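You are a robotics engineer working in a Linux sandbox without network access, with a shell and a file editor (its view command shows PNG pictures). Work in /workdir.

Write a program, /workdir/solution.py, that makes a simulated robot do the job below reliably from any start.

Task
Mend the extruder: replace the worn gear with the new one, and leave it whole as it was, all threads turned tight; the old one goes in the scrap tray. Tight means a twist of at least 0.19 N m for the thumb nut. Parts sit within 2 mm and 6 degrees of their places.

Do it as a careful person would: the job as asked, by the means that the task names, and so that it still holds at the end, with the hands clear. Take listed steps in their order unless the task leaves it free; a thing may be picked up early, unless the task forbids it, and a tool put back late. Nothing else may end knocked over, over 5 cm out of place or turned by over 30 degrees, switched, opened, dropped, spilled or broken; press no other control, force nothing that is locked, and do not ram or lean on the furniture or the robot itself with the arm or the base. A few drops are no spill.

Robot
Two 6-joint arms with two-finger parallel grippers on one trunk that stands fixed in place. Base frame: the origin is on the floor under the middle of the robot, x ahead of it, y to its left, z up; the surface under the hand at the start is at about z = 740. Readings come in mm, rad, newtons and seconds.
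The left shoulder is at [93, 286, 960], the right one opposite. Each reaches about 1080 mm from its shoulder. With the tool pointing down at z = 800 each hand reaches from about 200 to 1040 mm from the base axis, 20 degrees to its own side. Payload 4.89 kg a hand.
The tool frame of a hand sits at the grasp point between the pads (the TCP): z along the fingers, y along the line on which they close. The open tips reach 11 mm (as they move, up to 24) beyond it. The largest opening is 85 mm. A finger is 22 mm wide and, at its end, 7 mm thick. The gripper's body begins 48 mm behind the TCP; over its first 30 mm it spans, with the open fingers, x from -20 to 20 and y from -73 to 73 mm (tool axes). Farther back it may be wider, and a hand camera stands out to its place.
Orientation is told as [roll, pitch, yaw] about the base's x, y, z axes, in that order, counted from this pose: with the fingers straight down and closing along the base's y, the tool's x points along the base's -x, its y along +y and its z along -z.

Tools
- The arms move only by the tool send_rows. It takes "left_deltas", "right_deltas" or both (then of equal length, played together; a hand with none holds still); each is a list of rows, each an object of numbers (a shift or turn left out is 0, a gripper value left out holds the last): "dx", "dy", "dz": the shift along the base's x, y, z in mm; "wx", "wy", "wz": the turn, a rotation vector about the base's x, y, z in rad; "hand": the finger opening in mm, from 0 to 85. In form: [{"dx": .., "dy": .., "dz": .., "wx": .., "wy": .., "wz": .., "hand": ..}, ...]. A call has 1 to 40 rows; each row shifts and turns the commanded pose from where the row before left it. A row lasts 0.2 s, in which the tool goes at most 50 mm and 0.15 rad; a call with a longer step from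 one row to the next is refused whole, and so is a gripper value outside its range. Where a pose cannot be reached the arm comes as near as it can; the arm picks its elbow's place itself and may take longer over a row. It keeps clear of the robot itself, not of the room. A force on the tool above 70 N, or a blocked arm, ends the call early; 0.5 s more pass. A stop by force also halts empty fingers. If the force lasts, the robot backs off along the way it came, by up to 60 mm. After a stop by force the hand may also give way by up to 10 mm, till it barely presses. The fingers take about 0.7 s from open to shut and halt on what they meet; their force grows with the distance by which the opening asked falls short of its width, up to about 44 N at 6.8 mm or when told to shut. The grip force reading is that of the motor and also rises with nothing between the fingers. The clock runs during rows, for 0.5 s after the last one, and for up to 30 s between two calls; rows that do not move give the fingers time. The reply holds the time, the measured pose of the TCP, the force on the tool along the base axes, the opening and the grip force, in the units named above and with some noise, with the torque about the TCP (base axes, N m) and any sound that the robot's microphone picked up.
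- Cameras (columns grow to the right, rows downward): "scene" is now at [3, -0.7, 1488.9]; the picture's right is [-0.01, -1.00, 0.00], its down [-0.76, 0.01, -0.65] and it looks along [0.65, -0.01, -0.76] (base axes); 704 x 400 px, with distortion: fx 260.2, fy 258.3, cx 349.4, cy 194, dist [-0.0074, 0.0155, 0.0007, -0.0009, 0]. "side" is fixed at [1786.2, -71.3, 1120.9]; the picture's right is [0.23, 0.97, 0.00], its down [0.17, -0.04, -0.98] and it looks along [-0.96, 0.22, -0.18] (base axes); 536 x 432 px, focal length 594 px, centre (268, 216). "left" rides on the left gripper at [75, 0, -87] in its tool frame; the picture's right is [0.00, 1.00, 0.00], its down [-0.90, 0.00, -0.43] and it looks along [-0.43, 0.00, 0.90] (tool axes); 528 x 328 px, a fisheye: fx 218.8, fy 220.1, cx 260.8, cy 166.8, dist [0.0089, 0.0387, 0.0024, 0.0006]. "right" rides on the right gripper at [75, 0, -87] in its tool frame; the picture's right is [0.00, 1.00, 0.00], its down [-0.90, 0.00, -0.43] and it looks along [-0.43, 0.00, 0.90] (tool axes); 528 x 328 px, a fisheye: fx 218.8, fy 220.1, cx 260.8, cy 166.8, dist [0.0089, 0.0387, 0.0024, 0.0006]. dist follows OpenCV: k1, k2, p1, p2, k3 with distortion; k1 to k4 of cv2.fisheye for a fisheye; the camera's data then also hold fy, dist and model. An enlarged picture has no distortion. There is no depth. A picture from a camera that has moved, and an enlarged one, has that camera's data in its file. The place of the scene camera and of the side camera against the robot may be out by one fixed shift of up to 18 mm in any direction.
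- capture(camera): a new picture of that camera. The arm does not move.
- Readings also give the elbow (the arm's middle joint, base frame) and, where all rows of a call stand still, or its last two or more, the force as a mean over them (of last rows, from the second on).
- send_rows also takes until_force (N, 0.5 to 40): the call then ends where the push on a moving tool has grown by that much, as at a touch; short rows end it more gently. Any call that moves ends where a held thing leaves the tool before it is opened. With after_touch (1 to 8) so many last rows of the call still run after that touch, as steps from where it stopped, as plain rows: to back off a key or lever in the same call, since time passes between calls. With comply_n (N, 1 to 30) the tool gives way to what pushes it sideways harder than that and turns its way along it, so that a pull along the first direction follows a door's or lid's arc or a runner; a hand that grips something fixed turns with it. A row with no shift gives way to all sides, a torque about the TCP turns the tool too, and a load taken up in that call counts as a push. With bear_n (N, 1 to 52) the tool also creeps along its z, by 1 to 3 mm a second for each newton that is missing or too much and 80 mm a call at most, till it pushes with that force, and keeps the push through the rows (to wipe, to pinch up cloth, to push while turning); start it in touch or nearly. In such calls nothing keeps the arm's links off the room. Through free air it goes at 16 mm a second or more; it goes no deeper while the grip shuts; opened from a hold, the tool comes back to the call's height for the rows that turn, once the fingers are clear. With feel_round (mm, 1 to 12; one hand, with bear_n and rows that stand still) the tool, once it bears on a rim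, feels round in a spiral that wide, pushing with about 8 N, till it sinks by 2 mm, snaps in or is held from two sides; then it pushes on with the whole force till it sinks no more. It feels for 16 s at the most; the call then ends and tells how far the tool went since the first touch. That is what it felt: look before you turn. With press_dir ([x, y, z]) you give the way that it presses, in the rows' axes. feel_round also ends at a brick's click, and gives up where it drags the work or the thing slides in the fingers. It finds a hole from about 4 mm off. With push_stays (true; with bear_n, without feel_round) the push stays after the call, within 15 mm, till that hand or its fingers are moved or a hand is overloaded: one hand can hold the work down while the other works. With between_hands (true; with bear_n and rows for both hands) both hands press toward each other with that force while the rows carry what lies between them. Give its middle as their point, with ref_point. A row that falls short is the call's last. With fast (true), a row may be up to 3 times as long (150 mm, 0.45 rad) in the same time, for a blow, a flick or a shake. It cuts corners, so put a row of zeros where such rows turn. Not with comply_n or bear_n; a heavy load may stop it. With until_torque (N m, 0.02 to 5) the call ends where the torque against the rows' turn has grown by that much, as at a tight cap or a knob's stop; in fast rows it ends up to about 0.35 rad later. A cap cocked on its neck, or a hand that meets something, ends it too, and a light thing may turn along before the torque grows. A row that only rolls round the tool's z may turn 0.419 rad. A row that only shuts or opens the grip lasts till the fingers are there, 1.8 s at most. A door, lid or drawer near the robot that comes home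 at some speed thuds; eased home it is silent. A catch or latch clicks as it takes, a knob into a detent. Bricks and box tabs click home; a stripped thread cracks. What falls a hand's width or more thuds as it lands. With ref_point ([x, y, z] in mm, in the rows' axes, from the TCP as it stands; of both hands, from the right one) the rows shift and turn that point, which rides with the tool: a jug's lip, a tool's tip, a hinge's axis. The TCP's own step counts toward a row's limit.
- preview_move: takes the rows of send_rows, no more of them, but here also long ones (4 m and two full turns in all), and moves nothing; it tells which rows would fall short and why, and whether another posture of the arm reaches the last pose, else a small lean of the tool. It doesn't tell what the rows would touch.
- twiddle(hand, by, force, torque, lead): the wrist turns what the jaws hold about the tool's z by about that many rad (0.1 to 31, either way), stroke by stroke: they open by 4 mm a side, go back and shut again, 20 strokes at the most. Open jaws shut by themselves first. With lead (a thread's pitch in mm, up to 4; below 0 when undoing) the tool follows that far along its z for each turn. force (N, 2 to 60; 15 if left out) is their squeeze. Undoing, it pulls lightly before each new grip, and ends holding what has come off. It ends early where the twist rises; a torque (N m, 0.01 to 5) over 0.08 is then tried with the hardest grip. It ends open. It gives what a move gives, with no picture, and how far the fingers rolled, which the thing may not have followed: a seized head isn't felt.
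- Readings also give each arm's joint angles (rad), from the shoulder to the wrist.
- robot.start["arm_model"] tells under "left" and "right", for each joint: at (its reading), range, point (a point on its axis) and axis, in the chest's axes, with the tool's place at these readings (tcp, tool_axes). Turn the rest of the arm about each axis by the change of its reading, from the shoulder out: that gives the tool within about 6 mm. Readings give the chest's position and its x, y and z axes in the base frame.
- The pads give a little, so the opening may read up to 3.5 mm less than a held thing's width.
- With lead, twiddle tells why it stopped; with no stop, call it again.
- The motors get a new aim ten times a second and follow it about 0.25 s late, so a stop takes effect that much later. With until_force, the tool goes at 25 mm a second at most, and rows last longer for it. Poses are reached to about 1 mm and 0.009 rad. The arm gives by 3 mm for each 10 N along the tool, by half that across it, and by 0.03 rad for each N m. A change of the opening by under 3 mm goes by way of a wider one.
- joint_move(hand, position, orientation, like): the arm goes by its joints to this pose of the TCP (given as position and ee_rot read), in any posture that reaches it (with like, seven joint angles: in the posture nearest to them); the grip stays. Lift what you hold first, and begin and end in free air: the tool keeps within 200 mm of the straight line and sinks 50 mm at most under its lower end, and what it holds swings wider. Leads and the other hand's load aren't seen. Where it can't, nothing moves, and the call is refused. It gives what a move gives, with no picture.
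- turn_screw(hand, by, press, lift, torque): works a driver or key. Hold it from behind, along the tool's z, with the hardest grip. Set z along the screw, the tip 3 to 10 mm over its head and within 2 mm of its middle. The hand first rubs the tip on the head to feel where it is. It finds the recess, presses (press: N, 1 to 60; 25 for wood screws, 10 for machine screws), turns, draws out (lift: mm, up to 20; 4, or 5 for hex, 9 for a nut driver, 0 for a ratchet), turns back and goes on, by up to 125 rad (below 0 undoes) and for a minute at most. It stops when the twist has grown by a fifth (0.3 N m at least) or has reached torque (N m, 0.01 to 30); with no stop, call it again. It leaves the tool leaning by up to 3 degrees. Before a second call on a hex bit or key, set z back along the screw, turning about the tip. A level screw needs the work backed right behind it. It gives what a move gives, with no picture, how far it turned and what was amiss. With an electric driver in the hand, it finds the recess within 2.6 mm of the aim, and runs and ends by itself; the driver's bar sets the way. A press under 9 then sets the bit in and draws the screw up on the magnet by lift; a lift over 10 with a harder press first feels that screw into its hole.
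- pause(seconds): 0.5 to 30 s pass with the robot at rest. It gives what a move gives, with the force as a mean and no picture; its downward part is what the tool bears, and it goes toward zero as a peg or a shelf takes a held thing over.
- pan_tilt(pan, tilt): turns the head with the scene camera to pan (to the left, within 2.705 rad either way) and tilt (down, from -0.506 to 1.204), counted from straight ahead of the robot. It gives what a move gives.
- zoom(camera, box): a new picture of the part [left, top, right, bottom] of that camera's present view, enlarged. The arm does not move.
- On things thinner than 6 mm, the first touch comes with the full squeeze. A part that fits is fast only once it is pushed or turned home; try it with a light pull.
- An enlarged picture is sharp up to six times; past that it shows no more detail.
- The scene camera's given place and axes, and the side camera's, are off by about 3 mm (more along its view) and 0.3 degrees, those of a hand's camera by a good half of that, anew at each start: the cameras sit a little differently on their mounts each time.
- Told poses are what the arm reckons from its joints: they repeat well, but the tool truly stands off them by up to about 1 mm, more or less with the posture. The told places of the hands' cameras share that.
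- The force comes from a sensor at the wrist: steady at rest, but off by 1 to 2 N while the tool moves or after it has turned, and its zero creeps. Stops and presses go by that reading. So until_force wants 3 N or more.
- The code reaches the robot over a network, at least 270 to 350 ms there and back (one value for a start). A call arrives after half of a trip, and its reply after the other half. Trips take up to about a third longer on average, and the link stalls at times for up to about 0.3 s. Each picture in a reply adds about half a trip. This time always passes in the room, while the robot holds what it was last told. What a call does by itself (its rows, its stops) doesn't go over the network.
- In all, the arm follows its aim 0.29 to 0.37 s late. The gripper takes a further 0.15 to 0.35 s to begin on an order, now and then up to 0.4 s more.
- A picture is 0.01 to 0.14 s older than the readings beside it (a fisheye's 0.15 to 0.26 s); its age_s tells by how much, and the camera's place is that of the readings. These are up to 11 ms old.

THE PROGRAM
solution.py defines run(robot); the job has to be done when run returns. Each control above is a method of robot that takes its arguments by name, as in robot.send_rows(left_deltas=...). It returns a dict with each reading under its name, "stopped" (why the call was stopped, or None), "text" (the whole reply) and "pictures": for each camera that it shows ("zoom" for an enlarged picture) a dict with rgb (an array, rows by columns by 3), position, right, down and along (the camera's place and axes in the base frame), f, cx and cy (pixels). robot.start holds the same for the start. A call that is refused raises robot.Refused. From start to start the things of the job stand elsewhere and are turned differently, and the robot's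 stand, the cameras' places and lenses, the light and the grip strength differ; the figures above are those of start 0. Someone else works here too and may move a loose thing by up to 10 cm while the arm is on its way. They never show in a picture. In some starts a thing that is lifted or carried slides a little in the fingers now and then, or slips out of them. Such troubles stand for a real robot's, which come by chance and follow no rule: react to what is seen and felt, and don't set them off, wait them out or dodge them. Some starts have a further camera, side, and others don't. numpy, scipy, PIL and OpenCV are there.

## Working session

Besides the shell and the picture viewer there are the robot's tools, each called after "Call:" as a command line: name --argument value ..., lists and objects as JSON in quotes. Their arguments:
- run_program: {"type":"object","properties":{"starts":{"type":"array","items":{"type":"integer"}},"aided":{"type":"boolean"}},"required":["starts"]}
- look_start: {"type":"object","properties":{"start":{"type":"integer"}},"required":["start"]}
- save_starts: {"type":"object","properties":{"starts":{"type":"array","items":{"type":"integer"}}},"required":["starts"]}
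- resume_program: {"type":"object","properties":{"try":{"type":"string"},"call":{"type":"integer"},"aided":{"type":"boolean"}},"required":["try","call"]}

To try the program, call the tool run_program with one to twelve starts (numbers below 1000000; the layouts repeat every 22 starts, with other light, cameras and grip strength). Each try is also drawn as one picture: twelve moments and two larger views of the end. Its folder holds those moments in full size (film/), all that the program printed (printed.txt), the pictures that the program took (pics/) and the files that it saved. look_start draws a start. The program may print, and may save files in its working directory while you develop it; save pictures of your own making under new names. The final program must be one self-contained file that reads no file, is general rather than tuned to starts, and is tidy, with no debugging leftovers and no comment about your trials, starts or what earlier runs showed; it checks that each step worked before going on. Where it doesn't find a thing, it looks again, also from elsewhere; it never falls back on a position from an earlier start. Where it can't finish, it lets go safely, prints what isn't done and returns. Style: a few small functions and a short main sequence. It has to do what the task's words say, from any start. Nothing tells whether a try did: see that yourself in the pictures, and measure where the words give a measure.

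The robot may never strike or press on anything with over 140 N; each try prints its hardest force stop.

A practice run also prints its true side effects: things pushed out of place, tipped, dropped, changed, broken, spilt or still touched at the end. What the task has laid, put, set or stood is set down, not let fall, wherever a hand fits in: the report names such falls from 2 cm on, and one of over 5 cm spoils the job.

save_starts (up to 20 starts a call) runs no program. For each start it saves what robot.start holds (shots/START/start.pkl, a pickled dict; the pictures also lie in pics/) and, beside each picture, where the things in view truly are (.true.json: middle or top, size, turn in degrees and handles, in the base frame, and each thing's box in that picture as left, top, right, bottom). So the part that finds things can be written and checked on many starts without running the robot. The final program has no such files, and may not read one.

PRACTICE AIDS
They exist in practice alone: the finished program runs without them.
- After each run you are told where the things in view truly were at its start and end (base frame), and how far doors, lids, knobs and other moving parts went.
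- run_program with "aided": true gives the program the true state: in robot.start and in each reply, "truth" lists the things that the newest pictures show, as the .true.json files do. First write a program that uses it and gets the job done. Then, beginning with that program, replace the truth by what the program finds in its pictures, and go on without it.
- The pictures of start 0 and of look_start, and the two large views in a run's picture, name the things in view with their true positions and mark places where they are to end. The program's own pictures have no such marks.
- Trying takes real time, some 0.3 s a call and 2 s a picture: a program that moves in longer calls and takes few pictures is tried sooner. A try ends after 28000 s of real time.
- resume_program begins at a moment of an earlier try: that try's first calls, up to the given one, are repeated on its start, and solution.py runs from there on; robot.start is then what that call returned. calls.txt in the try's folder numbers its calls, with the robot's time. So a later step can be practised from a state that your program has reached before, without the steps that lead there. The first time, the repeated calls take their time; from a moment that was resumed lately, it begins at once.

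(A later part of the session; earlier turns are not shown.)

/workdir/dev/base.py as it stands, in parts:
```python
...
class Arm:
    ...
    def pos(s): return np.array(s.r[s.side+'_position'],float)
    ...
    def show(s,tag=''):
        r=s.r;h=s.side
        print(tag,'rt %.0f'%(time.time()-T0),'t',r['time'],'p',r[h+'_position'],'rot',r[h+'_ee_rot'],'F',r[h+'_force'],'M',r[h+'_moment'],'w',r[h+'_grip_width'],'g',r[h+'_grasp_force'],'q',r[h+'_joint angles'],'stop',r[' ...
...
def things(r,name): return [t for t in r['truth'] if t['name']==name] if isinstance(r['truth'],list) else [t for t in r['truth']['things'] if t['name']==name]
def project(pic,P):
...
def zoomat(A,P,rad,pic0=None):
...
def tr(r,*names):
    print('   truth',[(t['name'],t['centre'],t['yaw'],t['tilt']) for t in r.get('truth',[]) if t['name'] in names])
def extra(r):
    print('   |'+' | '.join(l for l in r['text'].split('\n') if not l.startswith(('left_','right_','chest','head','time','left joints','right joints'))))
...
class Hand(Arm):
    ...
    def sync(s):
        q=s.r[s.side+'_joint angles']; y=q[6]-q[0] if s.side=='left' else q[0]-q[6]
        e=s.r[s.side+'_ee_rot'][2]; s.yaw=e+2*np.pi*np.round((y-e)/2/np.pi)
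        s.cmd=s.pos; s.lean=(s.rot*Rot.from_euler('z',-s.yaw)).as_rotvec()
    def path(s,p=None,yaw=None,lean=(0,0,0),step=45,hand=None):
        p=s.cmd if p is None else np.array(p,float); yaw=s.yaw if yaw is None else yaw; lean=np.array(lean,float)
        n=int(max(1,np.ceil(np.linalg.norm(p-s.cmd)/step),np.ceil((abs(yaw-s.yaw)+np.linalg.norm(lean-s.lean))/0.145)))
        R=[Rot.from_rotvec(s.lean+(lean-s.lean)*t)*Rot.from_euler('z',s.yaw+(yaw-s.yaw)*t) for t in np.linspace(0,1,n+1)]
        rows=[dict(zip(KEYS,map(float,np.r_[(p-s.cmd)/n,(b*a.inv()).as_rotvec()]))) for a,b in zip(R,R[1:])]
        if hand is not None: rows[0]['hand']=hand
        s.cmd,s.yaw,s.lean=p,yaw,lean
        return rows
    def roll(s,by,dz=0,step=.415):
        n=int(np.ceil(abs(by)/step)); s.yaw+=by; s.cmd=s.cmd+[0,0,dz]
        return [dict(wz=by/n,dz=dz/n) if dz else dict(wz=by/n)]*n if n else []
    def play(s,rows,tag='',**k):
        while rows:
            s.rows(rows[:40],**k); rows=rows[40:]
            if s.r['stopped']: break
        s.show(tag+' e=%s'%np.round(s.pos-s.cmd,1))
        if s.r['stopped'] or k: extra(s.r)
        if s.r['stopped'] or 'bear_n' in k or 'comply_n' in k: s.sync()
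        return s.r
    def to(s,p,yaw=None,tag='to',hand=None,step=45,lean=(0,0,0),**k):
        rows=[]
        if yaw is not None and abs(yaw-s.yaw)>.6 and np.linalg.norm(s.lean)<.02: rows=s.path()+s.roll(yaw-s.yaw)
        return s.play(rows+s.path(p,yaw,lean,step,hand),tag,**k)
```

View /workdir/pics/a.png

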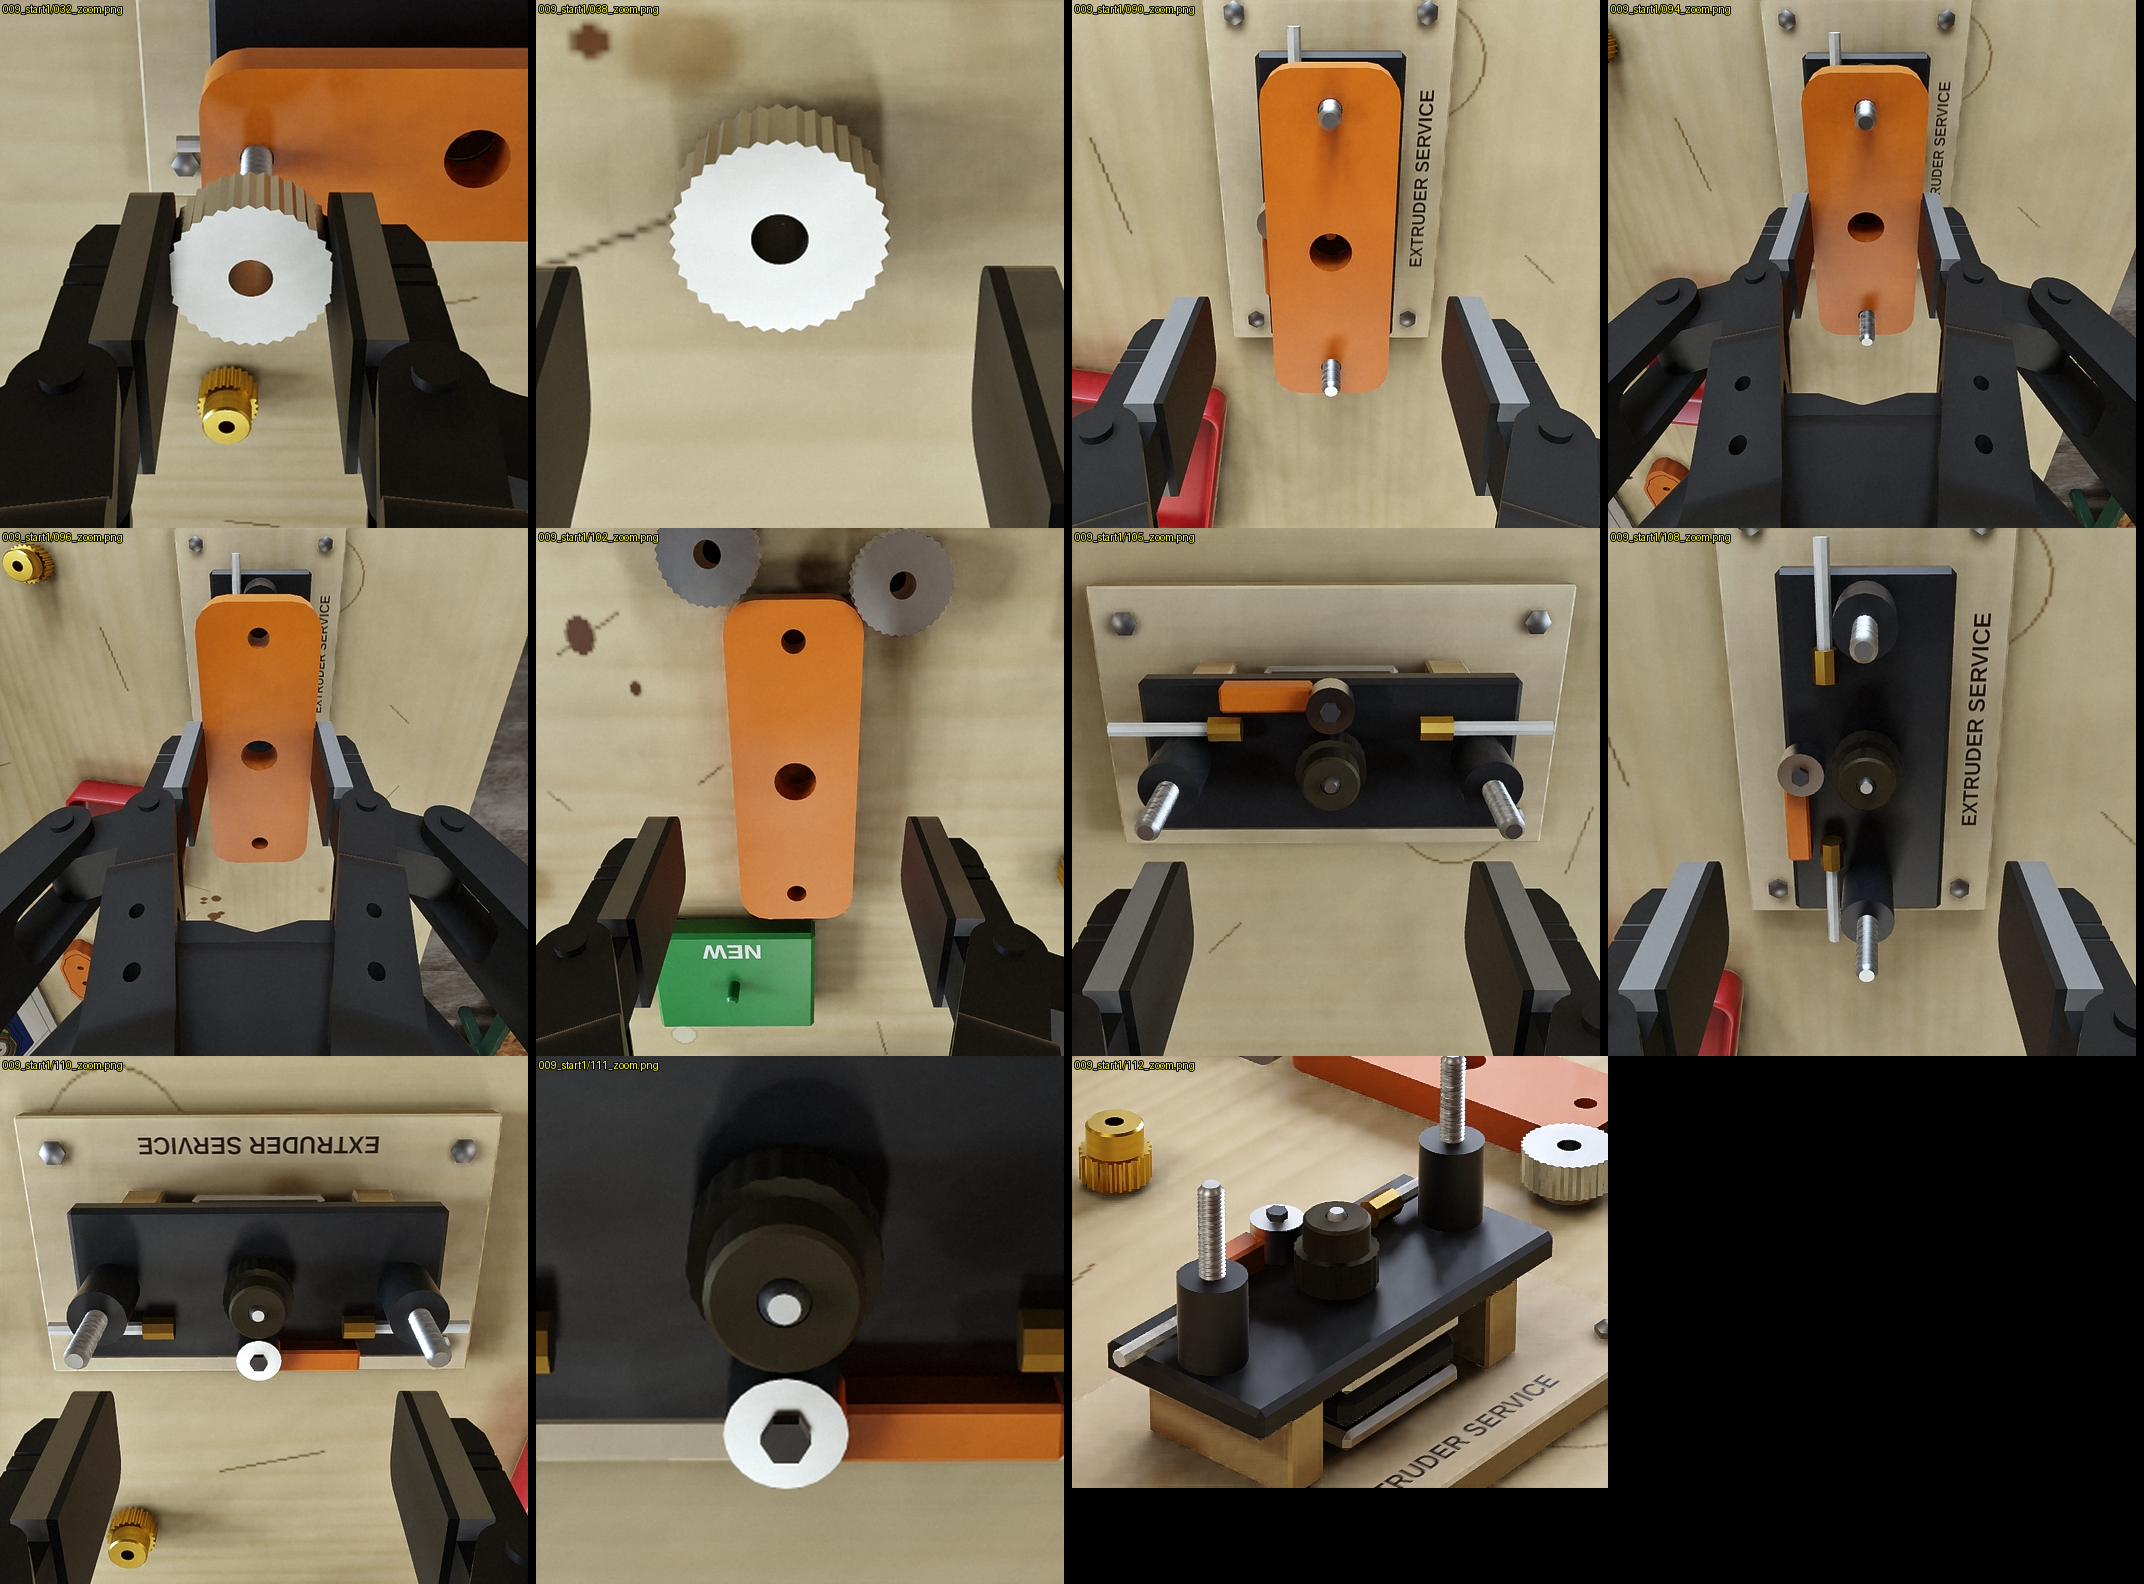

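```bash
cd /workdir && python3 - <<'E'
import re
s=open('dev/base.py').read()
s=re.sub(r"        print\(tag,'rt.*\n","        print(tag,'t',r['time'],r[h+'_position'],r[h+'_ee_rot'],'F',r[h+'_force'],'Mz',r[h+'_moment'][2],'w',r[h+'_grip_width'],'g',r[h+'_grasp_force'],(r['stopped'] or '')[:75])\n",s)
s=s.replace("if s.r['stopped'] or k: extra(s.r)","if 'bear_n' in k or 'sound' in s.r['text'] or 'hear' in s.r['text']: extra(s.r)")
open('dev/base.py','w').write(s)
E
cat dev/base.py > solution.py; cat >> solution.py <<'E'
def run(robot):
    robot.start=robot.pause(seconds=.5)
    L=Hand(robot,'left')
    c=np.array([830.5,38.9,810]); a=np.array([800.1,69.3,824]); b=np.array([860.9,8.5,824])
    Y=np.radians(-135); Z=lambda p,z:np.array([p[0],p[1],z])
    L.to(Z(c,840),Y,hand=30); L.to(Z(c,813),step=10); L.play([{'hand':5},{}],'grip'); zoomat(L,Z(c,796),25)
    L.to(Z(c,840),step=4,until_force=25,tag='lift'); L.to(Z(c,875)); tr(zoomat(L,L.pos-[0,0,17],25),'worn gear'); zoomat(L,Z(c,796),30)
    t=np.array([858,-130.]); u=(t-[60,420]); u/=np.linalg.norm(u); lean=np.array([u[1],-u[0],0])*.25
    L.to(Z(t,860),lean=lean); L.to(Z(t,795),lean=lean); L.to(Z(t,770),lean=lean,step=2,until_force=4,tag='set')
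    L.play([{'hand':30}]+L.path(L.cmd+[0,0,60],lean=lean),'up'); tr(zoomat(L,Z(t,750),80),'worn gear')
    L.to(Z(t,880),lean=lean)
    g=[703.7,-11]
    L.to(Z(g,880)); L.to(Z(g,800)); zoomat(L,Z(g,758),25); L.to(Z(g,775),step=10); L.play([{'hand':5},{}],'grip'); zoomat(L,Z(g,758),25)
    L.to(Z(g,870)); L.to(Z(c,870)); L.to(Z(c,836),step=15); tr(zoomat(L,L.pos-[0,0,17],25),'new gear')
    L.to(Z(c,808),step=2,until_force=6,tag='ins'); tr(L.r,'new gear')
    L.play([{}]*6,'bear',bear_n=15); tr(L.r,'new gear')
    if L.pos[2]>816: L.play([{}]*6,'feel',bear_n=15,feel_round=3); tr(L.r,'new gear')
    L.to(L.cmd+[0,0,6],step=2,until_force=20,tag='pull'); tr(L.r,'new gear')
    L.to(Z(c,808),step=2,until_force=15,tag='ins'); tr(L.r,'new gear')
    L.play([{'hand':30}]+L.path(Z(c,870)),'up'); tr(zoomat(L,Z(c,796),25),'new gear')
    p=[659.9,90.1]
    L.to(Z(p,870),hand=54); L.to(Z(p,766),step=30); L.play([{'hand':25},{}],'grip')
    L.to(Z(p,862)); L.to(Z(c,862),np.radians(-45)); L.to(Z(c,853)); tr(zoomat(L,L.pos-[0,0,14],70),'extruder cover')
    L.to(Z(c,820),step=2,until_force=6,tag='ins'); tr(L.r,'extruder cover')
    L.play([{}]*6,'bear',bear_n=15); tr(L.r,'extruder cover')
    if L.pos[2]>828: L.play([{}]*6,'feel',bear_n=15,feel_round=3); tr(L.r,'extruder cover')
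    L.play([{'hand':54}]+L.path(Z(c,870)),'up'); tr(zoomat(L,Z(c,810),70),'extruder cover')
    p=[719.9,110.6]
    L.to(Z(p,870),Y,hand=36); L.to(Z(p,767),step=30); L.play([{'hand':15},{}],'grip')
    L.to(Z(p,862)); L.to(Z(a,862),L.yaw+2.9-L.twist); L.to(Z(a,853)); tr(zoomat(L,L.pos-[0,0,14],30),'thumb nut')
E
```

```text
(no output)
```

Call:
resume_program --try "009_start1" --call 84 --aided true

```text
start 1: the program ran to its end; ended at 310 s after 50 calls; force stops 1, the hardest at 70 N; side effects: ex nut2 is still touched; picture: runs/010_start1/film.png
truly, at the start (base frame, mm): new gear middle [704.0, -11.0, 749.0], turned 80.0 degrees; extruder cover middle [831.0, 39.0, 804.0], turned 135.0 degrees; thumb nut middle [861.0, 8.0, 817.0], turned 135.0 degrees; thumb nut middle [800.0, 69.0, 817.0], turned 135.0 degrees; worn gear middle [831.0, 39.0, 787.0], turned 135.0 degrees; scrap top [869.0, -144.0, 744.0], turned 125.0 degrees; leaflet middle [615.0, -212.0, 873.0], turned 134.0 degrees; scrap tray middle [869.0, -144.0, 751.0], turned 125.0 degrees; spare part holder middle [583.0, 46.0, 750.0], turned 135.0 degrees; contour slice middle [946.0, -331.0, 745.0], turned 135.0 degrees
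truly, at the end (base frame, mm): new gear middle [738.0, -98.0, 749.0], turned 67.0 degrees; extruder cover middle [831.0, 39.0, 804.0], turned 135.0 degrees; thumb nut middle [691.0, 151.0, 747.0], turned 20.0 degrees; thumb nut middle [801.0, 69.0, 836.0], turned -57.0 degrees; worn gear middle [865.0, -134.0, 753.0], turned 135.0 degrees; scrap top [869.0, -144.0, 744.0], turned 125.0 degrees; leaflet middle [615.0, -212.0, 873.0], turned 134.0 degrees; spare part holder middle [583.0, 46.0, 750.0], turned 135.0 degrees; scrap tray middle [869.0, -144.0, 751.0], turned 125.0 degrees; contour slice middle [1058.0, -217.0, 745.0], turned 135.0 degrees; contour slice middle [1001.0, -276.0, 745.0], turned 135.0 degrees; contour slice middle [946.0, -331.0, 745.0], turned 135.0 degrees
] Mz 0.01 w 5.6 g 0.0 
   truth [('new gear', [738.0, -98.0, 749.0], 67.0, 0)]
up e=[-0.9 -0.1 -8.7] t 274.3 [829.6, 38.8, 861.3] [-0.002, -0.003, -2.349] F [0.3, -0.1, -0.2] Mz -0.02 w 30.4 g 0.0 
   truth [('new gear', [738.0, -98.0, 749.0], 67.0, 0)]
to e=[-1.   0.1 -8.4] t 276.6 [658.9, 90.2, 861.6] [0.002, -0.003, -2.349] F [0.2, -0.1, 0.3] Mz -0.02 w 54.5 g 0.2 
to e=[ 0.2 -0.1 -6.2] t 278.5 [660.1, 90.0, 759.8] [0.0, -0.003, -2.349] F [-0.4, 0.1, 6.6] Mz 0.01 w 54.8 g 0.6 
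grip e=[-0.2 -0.2 -3.2] t 280.2 [659.7, 89.9, 762.8] [0.0, 0.0, -2.349] F [-1.9, 0.3, 10.5] Mz 0.06 w 38.0 g 43.5 
to e=[-0.6 -0.1 -8.9] t 281.8 [659.3, 90.0, 853.1] [-0.002, -0.002, -2.349] F [0.2, -0.4, -0.6] Mz -0.03 w 38.0 g 44.1 
to e=[-0.2 -0.5 -8.2] t 284.7 [830.3, 38.4, 853.8] [0.0, 0.0, -0.791] F [-2.5, 0.0, 1.8] Mz 0.03 w 38.0 g 44.0 
to e=[-0.3 -0.2 -8.3] t 286.0 [830.2, 38.7, 844.7] [0.002, -0.002, -0.791] F [-2.8, 0.7, 1.7] Mz 0.02 w 38.0 g 43.4 
   truth [('extruder cover', [831.0, 39.0, 827.0], 135.0, 0)]
ins e=[-0.4 -0.3  1.7] t 290.5 [830.1, 38.6, 821.7] [0.0, 0.0, -0.791] F [0.5, -0.1, 0.8] Mz 0.01 w 38.0 g 43.6 stopped in row 15 (left hand): the force on the tool changed by as much as 
   truth [('extruder cover', [831.0, 39.0, 805.0], 135.0, 0)]
bear e=[0.1 0.  0. ] t 292.7 [830.2, 38.6, 821.7] [0.002, 0.0, -0.791] F [-2.6, 1.3, 14.2] Mz -0.01 w 38.0 g 43.8 
   |
   truth [('extruder cover', [831.0, 39.0, 804.0], 135.0, 0)]
up e=[ 0.1 -0.1 -8.5] t 294.7 [830.6, 38.8, 861.5] [0.002, 0.0, -0.791] F [0.6, -0.4, -0.2] Mz -0.02 w 54.5 g 0.1 
   truth [('extruder cover', [831.0, 39.0, 804.0], 135.0, 0)]
to e=[-0.3  0.5 -8.9] t 298.0 [719.6, 111.1, 861.1] [0.0, -0.005, -2.351] F [3.1, -0.5, -2.0] Mz -0.05 w 36.4 g 0.0 
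to e=[ 0.   0.1 -4.2] t 300.0 [719.9, 110.7, 762.8] [-0.002, -0.007, -2.354] F [1.9, -0.6, -0.2] Mz -0.03 w 36.4 g 0.1 stopped in row 4 (left hand): the force on the tool passed its limit at 70 
grip e=[-0.1 -0.1  0.9] t 301.8 [719.8, 110.6, 763.7] [0.0, -0.005, -2.354] F [2.9, -0.6, 0.3] Mz -0.03 w 25.6 g 39.1 
to e=[0.  0.1 0. ] t 303.4 [719.9, 110.7, 862.0] [-0.004, 0.002, -2.355] F [2.7, -0.5, -2.6] Mz -0.05 w 25.6 g 38.8 
to e=[ 0.1 -0.5 -0.1] t 308.1 [800.2, 68.8, 861.9] [0.004, 0.001, 2.646] F [-6.6, 0.9, 5.2] Mz 0.11 w 25.6 g 39.5 
to e=[ 0.3 -0.1 -0.4] t 309.5 [800.4, 69.2, 852.6] [0.004, 0.0, 2.648] F [-6.7, 0.8, 5.6] Mz 0.11 w 25.6 g 39.4 
   truth [('thumb nut', [691.0, 151.0, 747.0], 20.0, 0), ('thumb nut', [801.0, 69.0, 836.0], -57.0, 1)]
```

```bash
cd /workdir; cat runs/010*/printed.txt | grep -v '^to ' | head -42 | cut -c1-220;  tail -2 runs/010*/calls.txt
```

```text
grip e=[-0.3  0.1 -0.1] t 233.8 [830.2, 39.0, 812.9] [0.003, 0.002, -2.36] F [0.6, -0.3, 0.7] Mz 0.03 w 15.9 g 43.9 
lift e=[-0.2  0.2 -0.1] t 237.3 [830.3, 39.1, 839.9] [0.003, 0.002, -2.36] F [0.2, 0.2, -0.9] Mz -0.03 w 15.9 g 43.6 
   truth [('worn gear', [830.0, 39.0, 849.0], 135.0, 1)]
set e=[-0.3  0.2  9.9] t 245.8 [857.7, -129.8, 779.9] [0.244, 0.052, -2.353] F [0.4, -0.3, 0.3] Mz 0.0 w 15.9 g 43.9 stopped in row 10 (left hand): the force on the tool changed by as much as 
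up e=[-0.1 -0.2 -0.2] t 247.7 [857.6, -130.0, 839.7] [0.246, 0.042, -2.346] F [0.2, -0.4, -0.6] Mz 0.0 w 29.6 g 0.1 
   truth [('worn gear', [865.0, -134.0, 753.0], 135.0, 0)]
grip e=[-0.6  0.2 -0.2] t 257.0 [703.1, -10.8, 774.8] [0.0, -0.002, -2.349] F [0.6, -0.5, -0.5] Mz 0.0 w 5.6 g 0.1 
   truth [('new gear', [738.0, -98.0, 749.0], 67.0, 0)]
ins e=[ 0.2  0.3 -0.1] t 267.0 [830.7, 39.2, 807.9] [0.0, -0.002, -2.349] F [0.0, 0.0, 0.3] Mz 0.01 w 5.6 g 0.0 
   truth [('new gear', [738.0, -98.0, 749.0], 67.0, 0)]
bear e=[ 0.2  0.1 -5.9] t 269.1 [830.7, 39.0, 802.1] [0.002, 0.0, -2.349] F [-4.6, 1.8, 14.3] Mz 0.01 w 5.6 g 0.4 
   |
   truth [('new gear', [738.0, -98.0, 749.0], 67.0, 0)]
pull e=[-0.1  0.1 -5.9] t 270.8 [830.6, 39.1, 802.2] [0.0, -0.002, -2.349] F [-1.5, 0.7, 3.7] Mz -0.01 w 5.6 g 0.7 
   truth [('new gear', [738.0, -98.0, 749.0], 67.0, 0)]
ins e=[ 0.   0.3 -5.8] t 272.0 [830.5, 39.2, 802.2] [0.002, 0.0, -2.349] F [1.2, 0.4, 3.1] Mz 0.01 w 5.6 g 0.0 
   truth [('new gear', [738.0, -98.0, 749.0], 67.0, 0)]
up e=[-0.9 -0.1 -8.7] t 274.3 [829.6, 38.8, 861.3] [-0.002, -0.003, -2.349] F [0.3, -0.1, -0.2] Mz -0.02 w 30.4 g 0.0 
   truth [('new gear', [738.0, -98.0, 749.0], 67.0, 0)]
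grip e=[-0.2 -0.2 -3.2] t 280.2 [659.7, 89.9, 762.8] [0.0, 0.0, -2.349] F [-1.9, 0.3, 10.5] Mz 0.06 w 38.0 g 43.5 
   truth [('extruder cover', [831.0, 39.0, 827.0], 135.0, 0)]
ins e=[-0.4 -0.3  1.7] t 290.5 [830.1, 38.6, 821.7] [0.0, 0.0, -0.791] F [0.5, -0.1, 0.8] Mz 0.01 w 38.0 g 43.6 stopped in row 15 (left hand): the force on the tool changed by as much as 
   truth [('extruder cover', [831.0, 39.0, 805.0], 135.0, 0)]
bear e=[0.1 0.  0. ] t 292.7 [830.2, 38.6, 821.7] [0.002, 0.0, -0.791] F [-2.6, 1.3, 14.2] Mz -0.01 w 38.0 g 43.8 
   |
   truth [('extruder cover', [831.0, 39.0, 804.0], 135.0, 0)]
up e=[ 0.1 -0.1 -8.5] t 294.7 [830.6, 38.8, 861.5] [0.002, 0.0, -0.791] F [0.6, -0.4, -0.2] Mz -0.02 w 54.5 g 0.1 
   truth [('extruder cover', [831.0, 39.0, 804.0], 135.0, 0)]
grip e=[-0.1 -0.1  0.9] t 301.8 [719.8, 110.6, 763.7] [0.0, -0.005, -2.354] F [2.9, -0.6, 0.3] Mz -0.03 w 25.6 g 39.1 
   truth [('thumb nut', [691.0, 151.0, 747.0], 20.0, 0), ('thumb nut', [801.0, 69.0, 836.0], -57.0, 1)]
133 309.5 s send_rows
134 309.8 s zoom
```

```bash
cd /workdir && python3 - <<'E'
s=open('dev/base.py').read()
s=s.replace("if s.r['stopped'] or 'bear_n' in k or 'comply_n' in k: s.sync()","if s.r['stopped'] or 'bear_n' in k or 'comply_n' in k or np.abs(s.pos-s.cmd).max()>.85: s.sync()")
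open('dev/base.py','w').write(s)
E
cat dev/base.py > solution.py; cat >> solution.py <<'E'
def run(robot):
    robot.start=robot.pause(seconds=.5)
    L=Hand(robot,'left')
    c=np.array([830.5,38.9,810]); a=np.array([800.1,69.3,824]); b=np.array([860.9,8.5,824])
    Y=np.radians(-135); Z=lambda p,z:np.array([p[0],p[1],z])
    L.to(Z(c,840),Y,hand=30); L.to(Z(c,813),step=10); L.play([{'hand':5},{}],'to grip')
    L.to(Z(c,840),step=4,until_force=25); L.to(Z(c,875))
    t=np.array([858,-130.]); u=(t-[60,420]); u/=np.linalg.norm(u); lean=np.array([u[1],-u[0],0])*.25
    L.to(Z(t,860),lean=lean); L.to(Z(t,795),lean=lean); L.to(Z(t,770),lean=lean,step=2,until_force=4)
    L.play([{'hand':30}]+L.path(Z(t,880),lean=lean),'to up')
    g=[703.7,-11]
    L.to(Z(g,880)); tr(L.r,'new gear'); L.to(Z(g,850)); r=zoomat(L,Z(g,758),120); tr(r,'new gear'); g=things(r,'new gear')[0]['centre']
    L.to(Z(g,800)); r=zoomat(L,Z(g,758),25); tr(r,'new gear'); g=things(r,'new gear')[0]['centre']
    L.to(Z(g,800)); L.to(Z(g,775),step=10); L.play([{'hand':5},{}],'grip'); zoomat(L,Z(g,758),25)
    L.to(Z(g,870)); L.to(Z(c,870)); L.to(Z(c,836),step=15); tr(zoomat(L,L.pos-[0,0,17],25),'new gear')
    L.to(Z(c,808),step=2,until_force=6,tag='ins'); tr(L.r,'new gear')
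    if L.pos[2]>822: L.play([{}]*6,'feel',bear_n=15,feel_round=3); tr(L.r,'new gear')
    L.to(L.cmd+[0,0,8],step=2,until_force=20,tag='pull'); tr(L.r,'new gear')
    L.to(Z(c,805),step=2,until_force=15,tag='ins'); tr(L.r,'new gear')
    L.play([{'hand':30}]+L.path(Z(c,870)),'up'); tr(zoomat(L,Z(c,796),25),'new gear')
    p=[659.9,90.1]
    L.to(Z(p,870),hand=54); L.to(Z(p,766),step=30); L.play([{'hand':25},{}],'grip')
    L.to(Z(p,862)); L.to(Z(c,862),np.radians(-45)); L.to(Z(c,853))
    L.to(Z(c,820),step=2,until_force=6,tag='ins'); tr(L.r,'extruder cover')
    if L.pos[2]>828: L.play([{}]*6,'feel',bear_n=15,feel_round=3); tr(L.r,'extruder cover')
    L.play([{'hand':54}]+L.path(Z(c,870)),'up')
    def nt(): print('    nut',[(t['centre'],t['yaw'],t['tilt']) for t in things(L.r,'thumb nut') if np.linalg.norm(t['centre'][:2]-L.pos[:2])<20])
    for p,n in (([719.9,110.6],a),([690.4,150.9],b)):
        L.to(Z(p,870),Y,hand=36); L.to(Z(p,767),step=30); L.play([{'hand':15},{}],'to grip')
        L.to(Z(p,862)); L.to(Z(n,862),L.yaw+2.9-L.twist); L.to(Z(n,853))
        L.to(Z(n,838),step=2,until_force=5,tag='ins'); nt()
        if L.pos[2]>846: L.play([{}]*6,'feel',bear_n=8,feel_round=3); nt()
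        z=L.pos[2]
        for i in range(9):
            rows=[] if i==0 else [{'hand':34}]+L.path(Z(n,max(836.8,z-.92*i)))+L.roll(2.9-L.twist)+[{'hand':22.5}]
            k={} if n is a else dict(until_torque=.1)
            if k and rows: L.play(rows,'back'); rows=[]
            L.play(rows+L.roll(-5.8,-.92),'stroke',**k); nt()
            if L.r['stopped']: break
        if n is b:
            L.r=robot.twiddle(hand='left',by=1.5,torque=.3,lead=1); L.show('tw'); extra(L.r); nt(); L.sync()
        L.play([{'hand':34}]+L.path(Z(n,837))+L.roll(1-L.twist)+[{'hand':10},{},{},{}],'hard')
        for i in range(10):
            L.play(L.roll(-.03 if i<7 else -.15)+[{}]*3,'step'); nt()
        L.play([{'hand':36}]+L.path(Z(n,870)),'up')
E
```

```text
(no output)
```

Call:
resume_program --try "009_start1" --call 84 --aided true

```text
start 1: the program ran to its end; ended at 526 s after 100 calls; force stops 0; side effects: none; picture: runs/011_start1/film.png
truly, at the start (base frame, mm): new gear middle [704.0, -11.0, 749.0], turned 80.0 degrees; extruder cover middle [831.0, 39.0, 804.0], turned 135.0 degrees; thumb nut middle [861.0, 8.0, 817.0], turned 135.0 degrees; thumb nut middle [800.0, 69.0, 817.0], turned 135.0 degrees; worn gear middle [831.0, 39.0, 787.0], turned 135.0 degrees; scrap top [869.0, -144.0, 744.0], turned 125.0 degrees; leaflet middle [615.0, -212.0, 873.0], turned 134.0 degrees; scrap tray middle [869.0, -144.0, 751.0], turned 125.0 degrees; spare part holder middle [583.0, 46.0, 750.0], turned 135.0 degrees; contour slice middle [946.0, -331.0, 745.0], turned 135.0 degrees
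truly, at the end (base frame, mm): new gear middle [831.0, 39.0, 787.0], turned 67.0 degrees; extruder cover middle [831.0, 39.0, 804.0], turned 135.0 degrees; thumb nut middle [861.0, 8.0, 817.0], turned -85.0 degrees; thumb nut middle [800.0, 69.0, 817.0], turned -91.0 degrees; worn gear middle [864.0, -134.0, 753.0], turned 135.0 degrees; scrap top [869.0, -145.0, 744.0], turned 125.0 degrees; scrap tray middle [869.0, -145.0, 751.0], turned 125.0 degrees; leaflet middle [615.0, -212.0, 873.0], turned 134.0 degrees; spare part holder middle [583.0, 46.0, 750.0], turned 135.0 degrees; contour slice middle [1058.0, -217.0, 745.0], turned 135.0 degrees; contour slice middle [1001.0, -276.0, 745.0], turned 135.0 degrees; contour slice middle [946.0, -331.0, 745.0], turned 135.0 degrees; model lighthouse middle [1179.0, -274.0, 775.0], turned 135.0 degrees
5.6 g 11.2 
    nut [([861.0, 8.0, 817.0], -67.0, 0)]
back e=[-0.1  0.   0.9] t 487.9 [860.8, 8.5, 837.7] [-0.001, 0.0, 2.572] F [-1.1, -1.4, 0.2] Mz 0.0 w 25.6 g 10.2 
stroke e=[-0.2  0.2  1. ] t 489.1 [860.6, 8.7, 837.8] [0.0, 0.0, 2.529] F [-0.2, -0.4, -0.2] Mz -0.09 w 25.6 g 10.6 stopped in row 2 (left hand): the torque grew by the amount asked; the comm
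    nut [([861.0, 8.0, 817.0], -67.0, 0)]
tw t 501.9 [860.6, 8.7, 837.7] [0.0, 0.0, 2.405] F [0.5, -0.2, 0.0] Mz 0.0 w 38.4 g 0.0 the twist at the wrist rose to the torque asked for
   |fingers rolled: 0.0 | strokes: 2 | stopped: the twist at the wrist rose to the torque asked for
    nut [([861.0, 8.0, 817.0], -74.0, 0)]
hard e=[-0.1 -0.2 -0.3] t 506.3 [860.8, 8.3, 836.7] [-0.002, -0.002, 0.672] F [4.0, -0.7, -1.9] Mz -0.02 w 26.0 g 44.1 
step e=[ 0.  -0.1 -0.3] t 508.2 [860.9, 8.4, 836.7] [-0.002, 0.0, 0.651] F [2.6, 0.5, -1.1] Mz 0.18 w 26.0 g 43.4 
    nut [([861.0, 8.0, 817.0], -74.0, 0)]
step e=[-0.1 -0.2 -0.4] t 510.1 [860.8, 8.3, 836.6] [-0.002, -0.002, 0.618] F [2.9, -0.7, -2.5] Mz 0.09 w 26.0 g 44.0 
    nut [([861.0, 8.0, 817.0], -75.0, 0)]
step e=[ 0.  -0.1 -0.3] t 511.9 [860.9, 8.4, 836.7] [0.0, -0.001, 0.591] F [3.3, -0.2, -2.5] Mz 0.13 w 26.0 g 43.6 
    nut [([861.0, 8.0, 817.0], -75.0, 0)]
step e=[-0.1 -0.1 -0.3] t 513.6 [860.8, 8.4, 836.7] [0.0, -0.002, 0.56] F [2.3, -0.2, -1.7] Mz 0.16 w 26.0 g 44.0 
    nut [([861.0, 8.0, 817.0], -75.0, 0)]
step e=[-0.1 -0.1 -0.4] t 515.4 [860.8, 8.4, 836.6] [0.0, -0.002, 0.527] F [2.9, -0.2, -1.9] Mz 0.11 w 25.6 g 43.6 
    nut [([861.0, 8.0, 817.0], -76.0, 0)]
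step e=[ 0.  -0.1 -0.4] t 517.2 [860.9, 8.4, 836.6] [0.0, -0.001, 0.499] F [3.5, 0.4, -2.4] Mz 0.17 w 25.6 g 43.4 
    nut [([861.0, 8.0, 817.0], -76.0, 0)]
step e=[-0.1 -0.1 -0.4] t 519.1 [860.8, 8.4, 836.6] [0.0, -0.002, 0.471] F [3.9, 0.3, -2.8] Mz 0.15 w 25.6 g 43.7 
    nut [([861.0, 8.0, 817.0], -76.0, 0)]
step e=[ 0.  -0.1 -0.4] t 520.9 [860.9, 8.4, 836.6] [0.0, -0.002, 0.323] F [3.7, 1.3, -2.1] Mz 0.29 w 25.6 g 43.8 
    nut [([861.0, 8.0, 817.0], -81.0, 0)]
step e=[ 0.  -0.1 -0.4] t 522.7 [860.9, 8.4, 836.6] [0.0, -0.002, 0.171] F [5.6, -1.2, -3.5] Mz 0.11 w 26.0 g 43.7 
    nut [([861.0, 8.0, 817.0], -85.0, 0)]
step e=[ 0.  -0.1 -0.5] t 524.5 [860.9, 8.4, 836.5] [0.002, -0.002, 0.019] F [5.0, 0.3, -3.7] Mz 0.06 w 26.0 g 43.8 
    nut [([861.0, 8.0, 817.0], -85.0, 0)]
up e=[-0.4 -0.4 -0.2] t 526.1 [860.5, 8.1, 869.8] [0.002, -0.004, 0.018] F [5.1, -0.8, -3.6] Mz -0.08 w 35.6 g 0.1
```

```bash
cd /workdir; cat runs/011*/printed.txt | grep -v '^to ' | tr '\n' '~' | sed 's/~    nut/ /g; s/~   truth/ /g' | tr '~' '\n' | sed -E 's/\.0([],])/\1/g; s/stopped in row [0-9]* .left hand.://' | head -50| cut -c1-250
```

```text
   truth [('new gear', [704, -11, 749], 80, 0)]  [('new gear', [704, -11, 749], 80, 0)]  [('new gear', [738, -98, 749], 67, 0)]
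grip e=[-0.3 -0.1  0.3] t 257.4 [737.7, -98.1, 775.3] [-0.002, 0.002, -2.349] F [0.6, 0, -0.3] Mz -0.01 w 15.9 g 38.5   [('new gear', [831, 39, 810], 67, 0)]
ins e=[-0.2  0.   5.2] t 267.5 [830.3, 38.9, 813.2] [-0.002, 0.002, -2.349] F [0.3, -0.2, 0.3] Mz 0.0 w 15.9 g 38.9  the force on the tool changed by as much as   [('new gear', [831, 39, 787], 67, 0)]
pull e=[ 0.2 -0.1 -0.2] t 269.2 [830.5, 38.8, 821] [-0.002, 0.002, -2.349] F [0.1, -0.3, -1] Mz -0.02 w 15.9 g 38.6   [('new gear', [831, 39, 795], 67, 0)]
ins e=[0.  0.1 8.2] t 272.2 [830.5, 39, 813.2] [-0.002, 0.002, -2.349] F [0.1, -0.1, 1.9] Mz 0.03 w 15.9 g 38.7  the force on the tool changed by as much as w  [('new gear', [831, 39, 787], 67, 0)]
up e=[-0.1  0.  -0.4] t 274.2 [830.4, 38.9, 869.6] [-0.002, 0.002, -2.349] F [0.1, 0.3, 0.2] Mz 0.01 w 30.4 g 0.0   [('new gear', [831, 39, 787], 67, 0)]
grip e=[-0.3 -0.2 -0.2] t 280.2 [659.6, 89.9, 765.8] [0, -0.003, -2.349] F [0.1, 0.2, 0.8] Mz 0.02 w 38.0 g 43.9 
ins e=[0.8 0.2 4.9] t 290.3 [831.3, 39.1, 824.9] [-0.005, 0.002, -0.784] F [0, 0.1, 1.2] Mz 0.01 w 38.0 g 43.6  the force on the tool changed by as much as   [('extruder cover', [832, 39, 805], 135, 0)]
up e=[-0.4  0.2  0.2] t 292.3 [830.1, 39.1, 870.2] [0.004, 0.005, -0.784] F [0.2, 0, -0.3] Mz -0.01 w 54.5 g 0.1 
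ins e=[ 0.1 -0.4  5.3] t 308.2 [800.2, 68.9, 843.3] [-0.003, -0.003, 2.64] F [0.2, 0.2, 0.1] Mz 0.0 w 25.6 g 39.5  the force on the tool changed by as much as w  [([800, 69, 823], -58, 0)]
stroke e=[-0.4  0.1  0.1] t 312.3 [799.8, 69, 842.5] [-0.006, -0.001, 3.131] F [9.9, -1.6, -8.3] Mz -0.11 w 25.6 g 39.7   [([800, 69, 822], -30, 0)]
stroke e=[-0.1  0.  -0.4] t 321.0 [800, 69.3, 841.1] [0.003, -0.004, 3.101] F [9.8, -1.3, -5.4] Mz -0.15 w 26.0 g 12.7   [([800, 69, 821], -3, 0)]
stroke e=[ 0.3 -0.1 -0.7] t 329.4 [800.4, 69.2, 839.8] [0.003, 0.002, 3.101] F [10.5, -2, -5.4] Mz -0.15 w 26.0 g 11.4   [([800, 69, 820], 25, 0)]
stroke e=[ 0.5 -0.1 -1.1] t 337.6 [800.6, 69.2, 838.5] [0.002, -0.002, 3.103] F [10.4, -1.1, -4.8] Mz -0.16 w 25.6 g 12.7   [([800, 69, 819], 52, 0)]
stroke e=[ 0.4 -0.1 -0.6] t 346.0 [800.5, 69.2, 838.1] [0.002, -0.002, 3.107] F [9.4, -1.6, -5.2] Mz -0.15 w 25.6 g 12.5   [([800, 69, 818], 80, 0)]
stroke e=[-0.6  0.1 -1.3] t 354.4 [799.5, 69.4, 836.5] [0.002, -0.002, 3.107] F [10.3, -4.3, -6] Mz -0.14 w 26.0 g 12.7   [([800, 69, 817], 108, 0)]
stroke e=[-0.1  0.  -0.8] t 362.9 [800, 69.3, 836.1] [-0.002, 0.003, 3.11] F [9.7, -1.5, -8] Mz -0.02 w 26.0 g 11.4   [([800, 69, 817], -74, 0)]
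stroke e=[ 0.5 -0.2 -1.4] t 371.1 [800.6, 69.1, 834.5] [-0.001, 0.003, 3.105] F [9.9, -1.4, -8] Mz -0.02 w 25.6 g 11.1   [([800, 69, 817], -79, 0)]
stroke e=[ 0.1 -0.4 -0.4] t 379.4 [800.2, 68.9, 835.5] [0.002, 0.002, 3.098] F [11.5, -4.6, -8.1] Mz -0.06 w 25.6 g 15.3   [([800, 69, 817], -82, 0)]
hard e=[ 0.1 -0.1 -0.2] t 384.8 [800.2, 69.2, 836.8] [-0.003, 0.002, 0.721] F [5.6, -1.7, -2.4] Mz -0.06 w 25.6 g 43.6 
step e=[ 0.2 -0.1 -0.2] t 386.6 [800.3, 69.2, 836.8] [-0.003, 0.002, 0.7] F [3.8, -0.3, -1.5] Mz 0.12 w 25.6 g 43.6   [([800, 69, 817], -83, 0)]
step e=[ 0.2 -0.1 -0.2] t 388.3 [800.3, 69.2, 836.8] [-0.004, 0.002, 0.668] F [2.8, -0.4, -2.2] Mz 0.12 w 25.6 g 43.4   [([800, 69, 817], -83, 0)]
step e=[ 0.2  0.  -0.2] t 390.1 [800.3, 69.3, 836.8] [-0.004, 0.002, 0.639] F [3, 0.5, -1.5] Mz 0.19 w 25.6 g 44.1   [([800, 69, 817], -84, 0)]
step e=[ 0.2  0.  -0.2] t 391.9 [800.3, 69.3, 836.8] [-0.003, 0.002, 0.609] F [2.8, -0.7, -2.1] Mz 0.15 w 25.6 g 43.8   [([800, 69, 817], -85, 0)]
step e=[ 0.3  0.  -0.2] t 393.7 [800.4, 69.3, 836.8] [-0.002, 0.002, 0.581] F [4.3, -0.7, -2.8] Mz 0.2 w 25.6 g 44.2   [([800, 69, 817], -86, 0)]
step e=[ 0.3  0.  -0.2] t 395.6 [800.4, 69.3, 836.8] [-0.002, 0.002, 0.552] F [4.1, -0.9, -2.5] Mz 0.19 w 25.6 g 43.5   [([800, 69, 817], -87, 0)]
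step e=[ 0.4  0.  -0.2] t 397.3 [800.5, 69.3, 836.8] [-0.002, 0.002, 0.52] F [4.4, -0.5, -2.8] Mz 0.12 w 26.0 g 44.1   [([800, 69, 817], -88, 0)]
step e=[ 0.4  0.  -0.3] t 399.2 [800.5, 69.3, 836.7] [-0.002, 0.001, 0.37] F [3.9, -0.7, -2.4] Mz 0.1 w 26.0 g 43.5   [([800, 69, 817], -88, 0)]
step e=[-0.2 -0.2 -0.3] t 401.0 [799.9, 69.1, 836.7] [-0.003, 0.002, 0.22] F [4.3, -4.7, -3.7] Mz 0.17 w 25.6 g 43.6   [([800, 69, 817], -88, 0)]
step e=[ 0.2 -0.1 -0.3] t 402.8 [800.3, 69.2, 836.7] [-0.004, 0.002, 0.066] F [5.3, -3, -3.9] Mz 0.12 w 26.0 g 43.9   [([800, 69, 817], -91, 0)]
up e=[-0.1  0.1 -0.8] t 404.6 [800, 69.4, 869.2] [-0.005, 0.002, 0.065] F [5.1, -0.5, -3.7] Mz -0.12 w 35.6 g 0.0 
ins e=[ 0.  -0.1  3.9] t 422.1 [860.9, 8.4, 841.9] [0, 0, 2.69] F [0.5, 0, 0.9] Mz 0.01 w 26.0 g 42.1  the force on the tool changed by as much as w  [([861, 8, 823], -51, 0)]
stroke e=[-0.3 -0.1 -0.1] t 425.8 [860.6, 8.3, 840.9] [-0.002, -0.002, -3.101] F [9.9, -1.9, -6] Mz -0.14 w 26.0 g 42.7   [([861, 8, 822], -23, 0)]
back e=[ 0.1 -0.1 -0.6] t 431.2 [861, 8.4, 840.4] [0.003, -0.002, 2.566] F [0, -1.1, -0.4] Mz -0.01 w 25.6 g 11.4 
stroke e=[ 0.3 -0.1 -0.6] t 435.0 [861.2, 8.4, 839.5] [0.002, -0.001, 3.047] F [9.9, -1.6, -5.2] Mz -0.12 w 25.6 g 11.2   [([861, 8, 821], 5, 0)]
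back e=[ 0.2  0.  -1.1] t 440.8 [861.1, 8.5, 839] [0.004, -0.004, 2.578] F [-0.8, -0.3, 0.1] Mz 0.01 w 25.6 g 12.4 
stroke e=[-0.3  0.1  0.1] t 444.6 [860.8, 8.6, 838.2] [0.004, -0.002, 3.06] F [10.3, -2.2, -7.5] Mz -0.14 w 25.6 g 11.8   [([861, 8, 820], 32, 0)]
back e=[-0.3  0.1 -0.4] t 450.2 [860.6, 8.6, 838.7] [0.004, 0.002, 2.578] F [0, -0.2, 0.1] Mz 0.02 w 26.0 g 12.4 
stroke e=[-0.4 -0.1 -0.4] t 454.0 [860.5, 8.4, 837.8] [0.002, 0.004, 3.058] F [9.9, -2.3, -5.8] Mz -0.14 w 26.0 g 12.6   [([861, 8, 819], 59, 0)]
back e=[ 0.1 -0.1 -1. ] t 459.8 [861, 8.4, 837.2] [0, 0.005, 2.576] F [-0.4, -0.1, 0.4] Mz -0.01 w 26.0 g 12.1 
stroke e=[0.1 0.1 0. ] t 463.6 [861.1, 8.5, 836.3] [-0.002, 0.005, 3.06] F [9.8, -1.4, -7.8] Mz -0.14 w 26.0 g 12.3   [([861, 8, 818], 87, 0)]
back e=[-0.2  0.2 -0.5] t 469.2 [860.7, 8.7, 836.8] [-0.002, -0.002, 2.569] F [-0.3, -1.3, 0.3] Mz 0.01 w 25.6 g 12.4 
stroke e=[-0.1  0.1 -0.5] t 473.0 [860.8, 8.6, 835.9] [-0.002, -0.004, 3.051] F [11.5, -3.9, -7.4] Mz -0.12 w 25.6 g 12.5   [([861, 8, 817], 115, 0)]
back e=[-0.2  0.2 -0.8] t 478.6 [860.7, 8.7, 836] [-0.002, -0.002, 2.578] F [0, -0.3, 0.4] Mz -0.01 w 25.6 g 12.3 
stroke e=[ 0.1 -0.2 -1.8] t 482.4 [861, 8.3, 834.1] [0, -0.002, 3.059] F [10.7, -4.1, -7.8] Mz -0.07 w 25.6 g 11.2   [([861, 8, 817], -67, 0)]
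back e=[-0.1  0.   0.9] t 487.9 [860.8, 8.5, 837.7] [-0.001, 0, 2.572] F [-1.1, -1.4, 0.2] Mz 0.0 w 25.6 g 10.2 
stroke e=[-0.2  0.2  1. ] t 489.1 [860.6, 8.7, 837.8] [0, 0, 2.529] F [-0.2, -0.4, -0.2] Mz -0.09 w 25.6 g 10.6  the torque grew by the amount asked; the comm  [([861, 8, 817], -67, 0)]
tw t 501.9 [860.6, 8.7, 837.7] [0, 0, 2.405] F [0.5, -0.2, 0] Mz 0.0 w 38.4 g 0.0 the twist at the wrist rose to the torque asked for
   |fingers rolled: 0.0 | strokes: 2 | stopped: the twist at the wrist rose to the torque asked for  [([861, 8, 817], -74, 0)]
hard e=[-0.1 -0.2 -0.3] t 506.3 [860.8, 8.3, 836.7] [-0.002, -0.002, 0.672] F [4, -0.7, -1.9] Mz -0.02 w 26.0 g 44.1 
```

```bash
cd /workdir && cat > dev/meas.py <<'E'
import sys; sys.path.insert(0,'dev')
from base import *
from PIL import Image
def top(pic,c,half,res,yaw=0):
    s=np.arange(-half,half+1e-6,res); X,Y=np.meshgrid(s,-s)
    P=np.stack([X,Y,0*X],-1)@Rot.from_euler('z',yaw).as_matrix().T+c
    uv=(project(pic,P)-.5).astype('f4')
    im=cv2.remap(pic['rgb'],uv[...,0],uv[...,1],cv2.INTER_CUBIC).copy()
    st=10 if half>30 else 2
    for v in np.arange(-(half//st)*st,half+1,st):
        i=int(round((v+half)/res))
        for w in np.arange(-(half//st)*st,half+1,st):
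            j=int(round((w+half)/res)); cv2.circle(im,(i,j),2 if v==0 or w==0 else 1,(0,255,255) if v==0 or w==0 else (0,0,255),-1)
    return im
A=pickle.load(open('runs/009_start1/log.pkl','rb')); B=pickle.load(open('runs/011_start1/log.pkl','rb'))
print(len(A),len(B))
y=np.radians(135)
ims=[top(A[2][0],[720,111,754],16,.05),top(B[1][0],[738,-98,758],16,.05),top(A[9][0],[660,90,751],64,.2,np.radians(45)),
top(A[11][0],[830.8,38.9,778],80,.25,y),top(A[12][0],[830.8,38.9,749],80,.25,y),top(pickle.load(open('runs/010_start1/log.pkl','rb'))[3][0],[869,-144,762],80,.25,np.radians(125))]
Image.fromarray(np.vstack([np.hstack(ims[:3]),np.hstack(ims[3:])])).save('pics/a.png')
E
python3 dev/meas.py
```

```text
14 5
```

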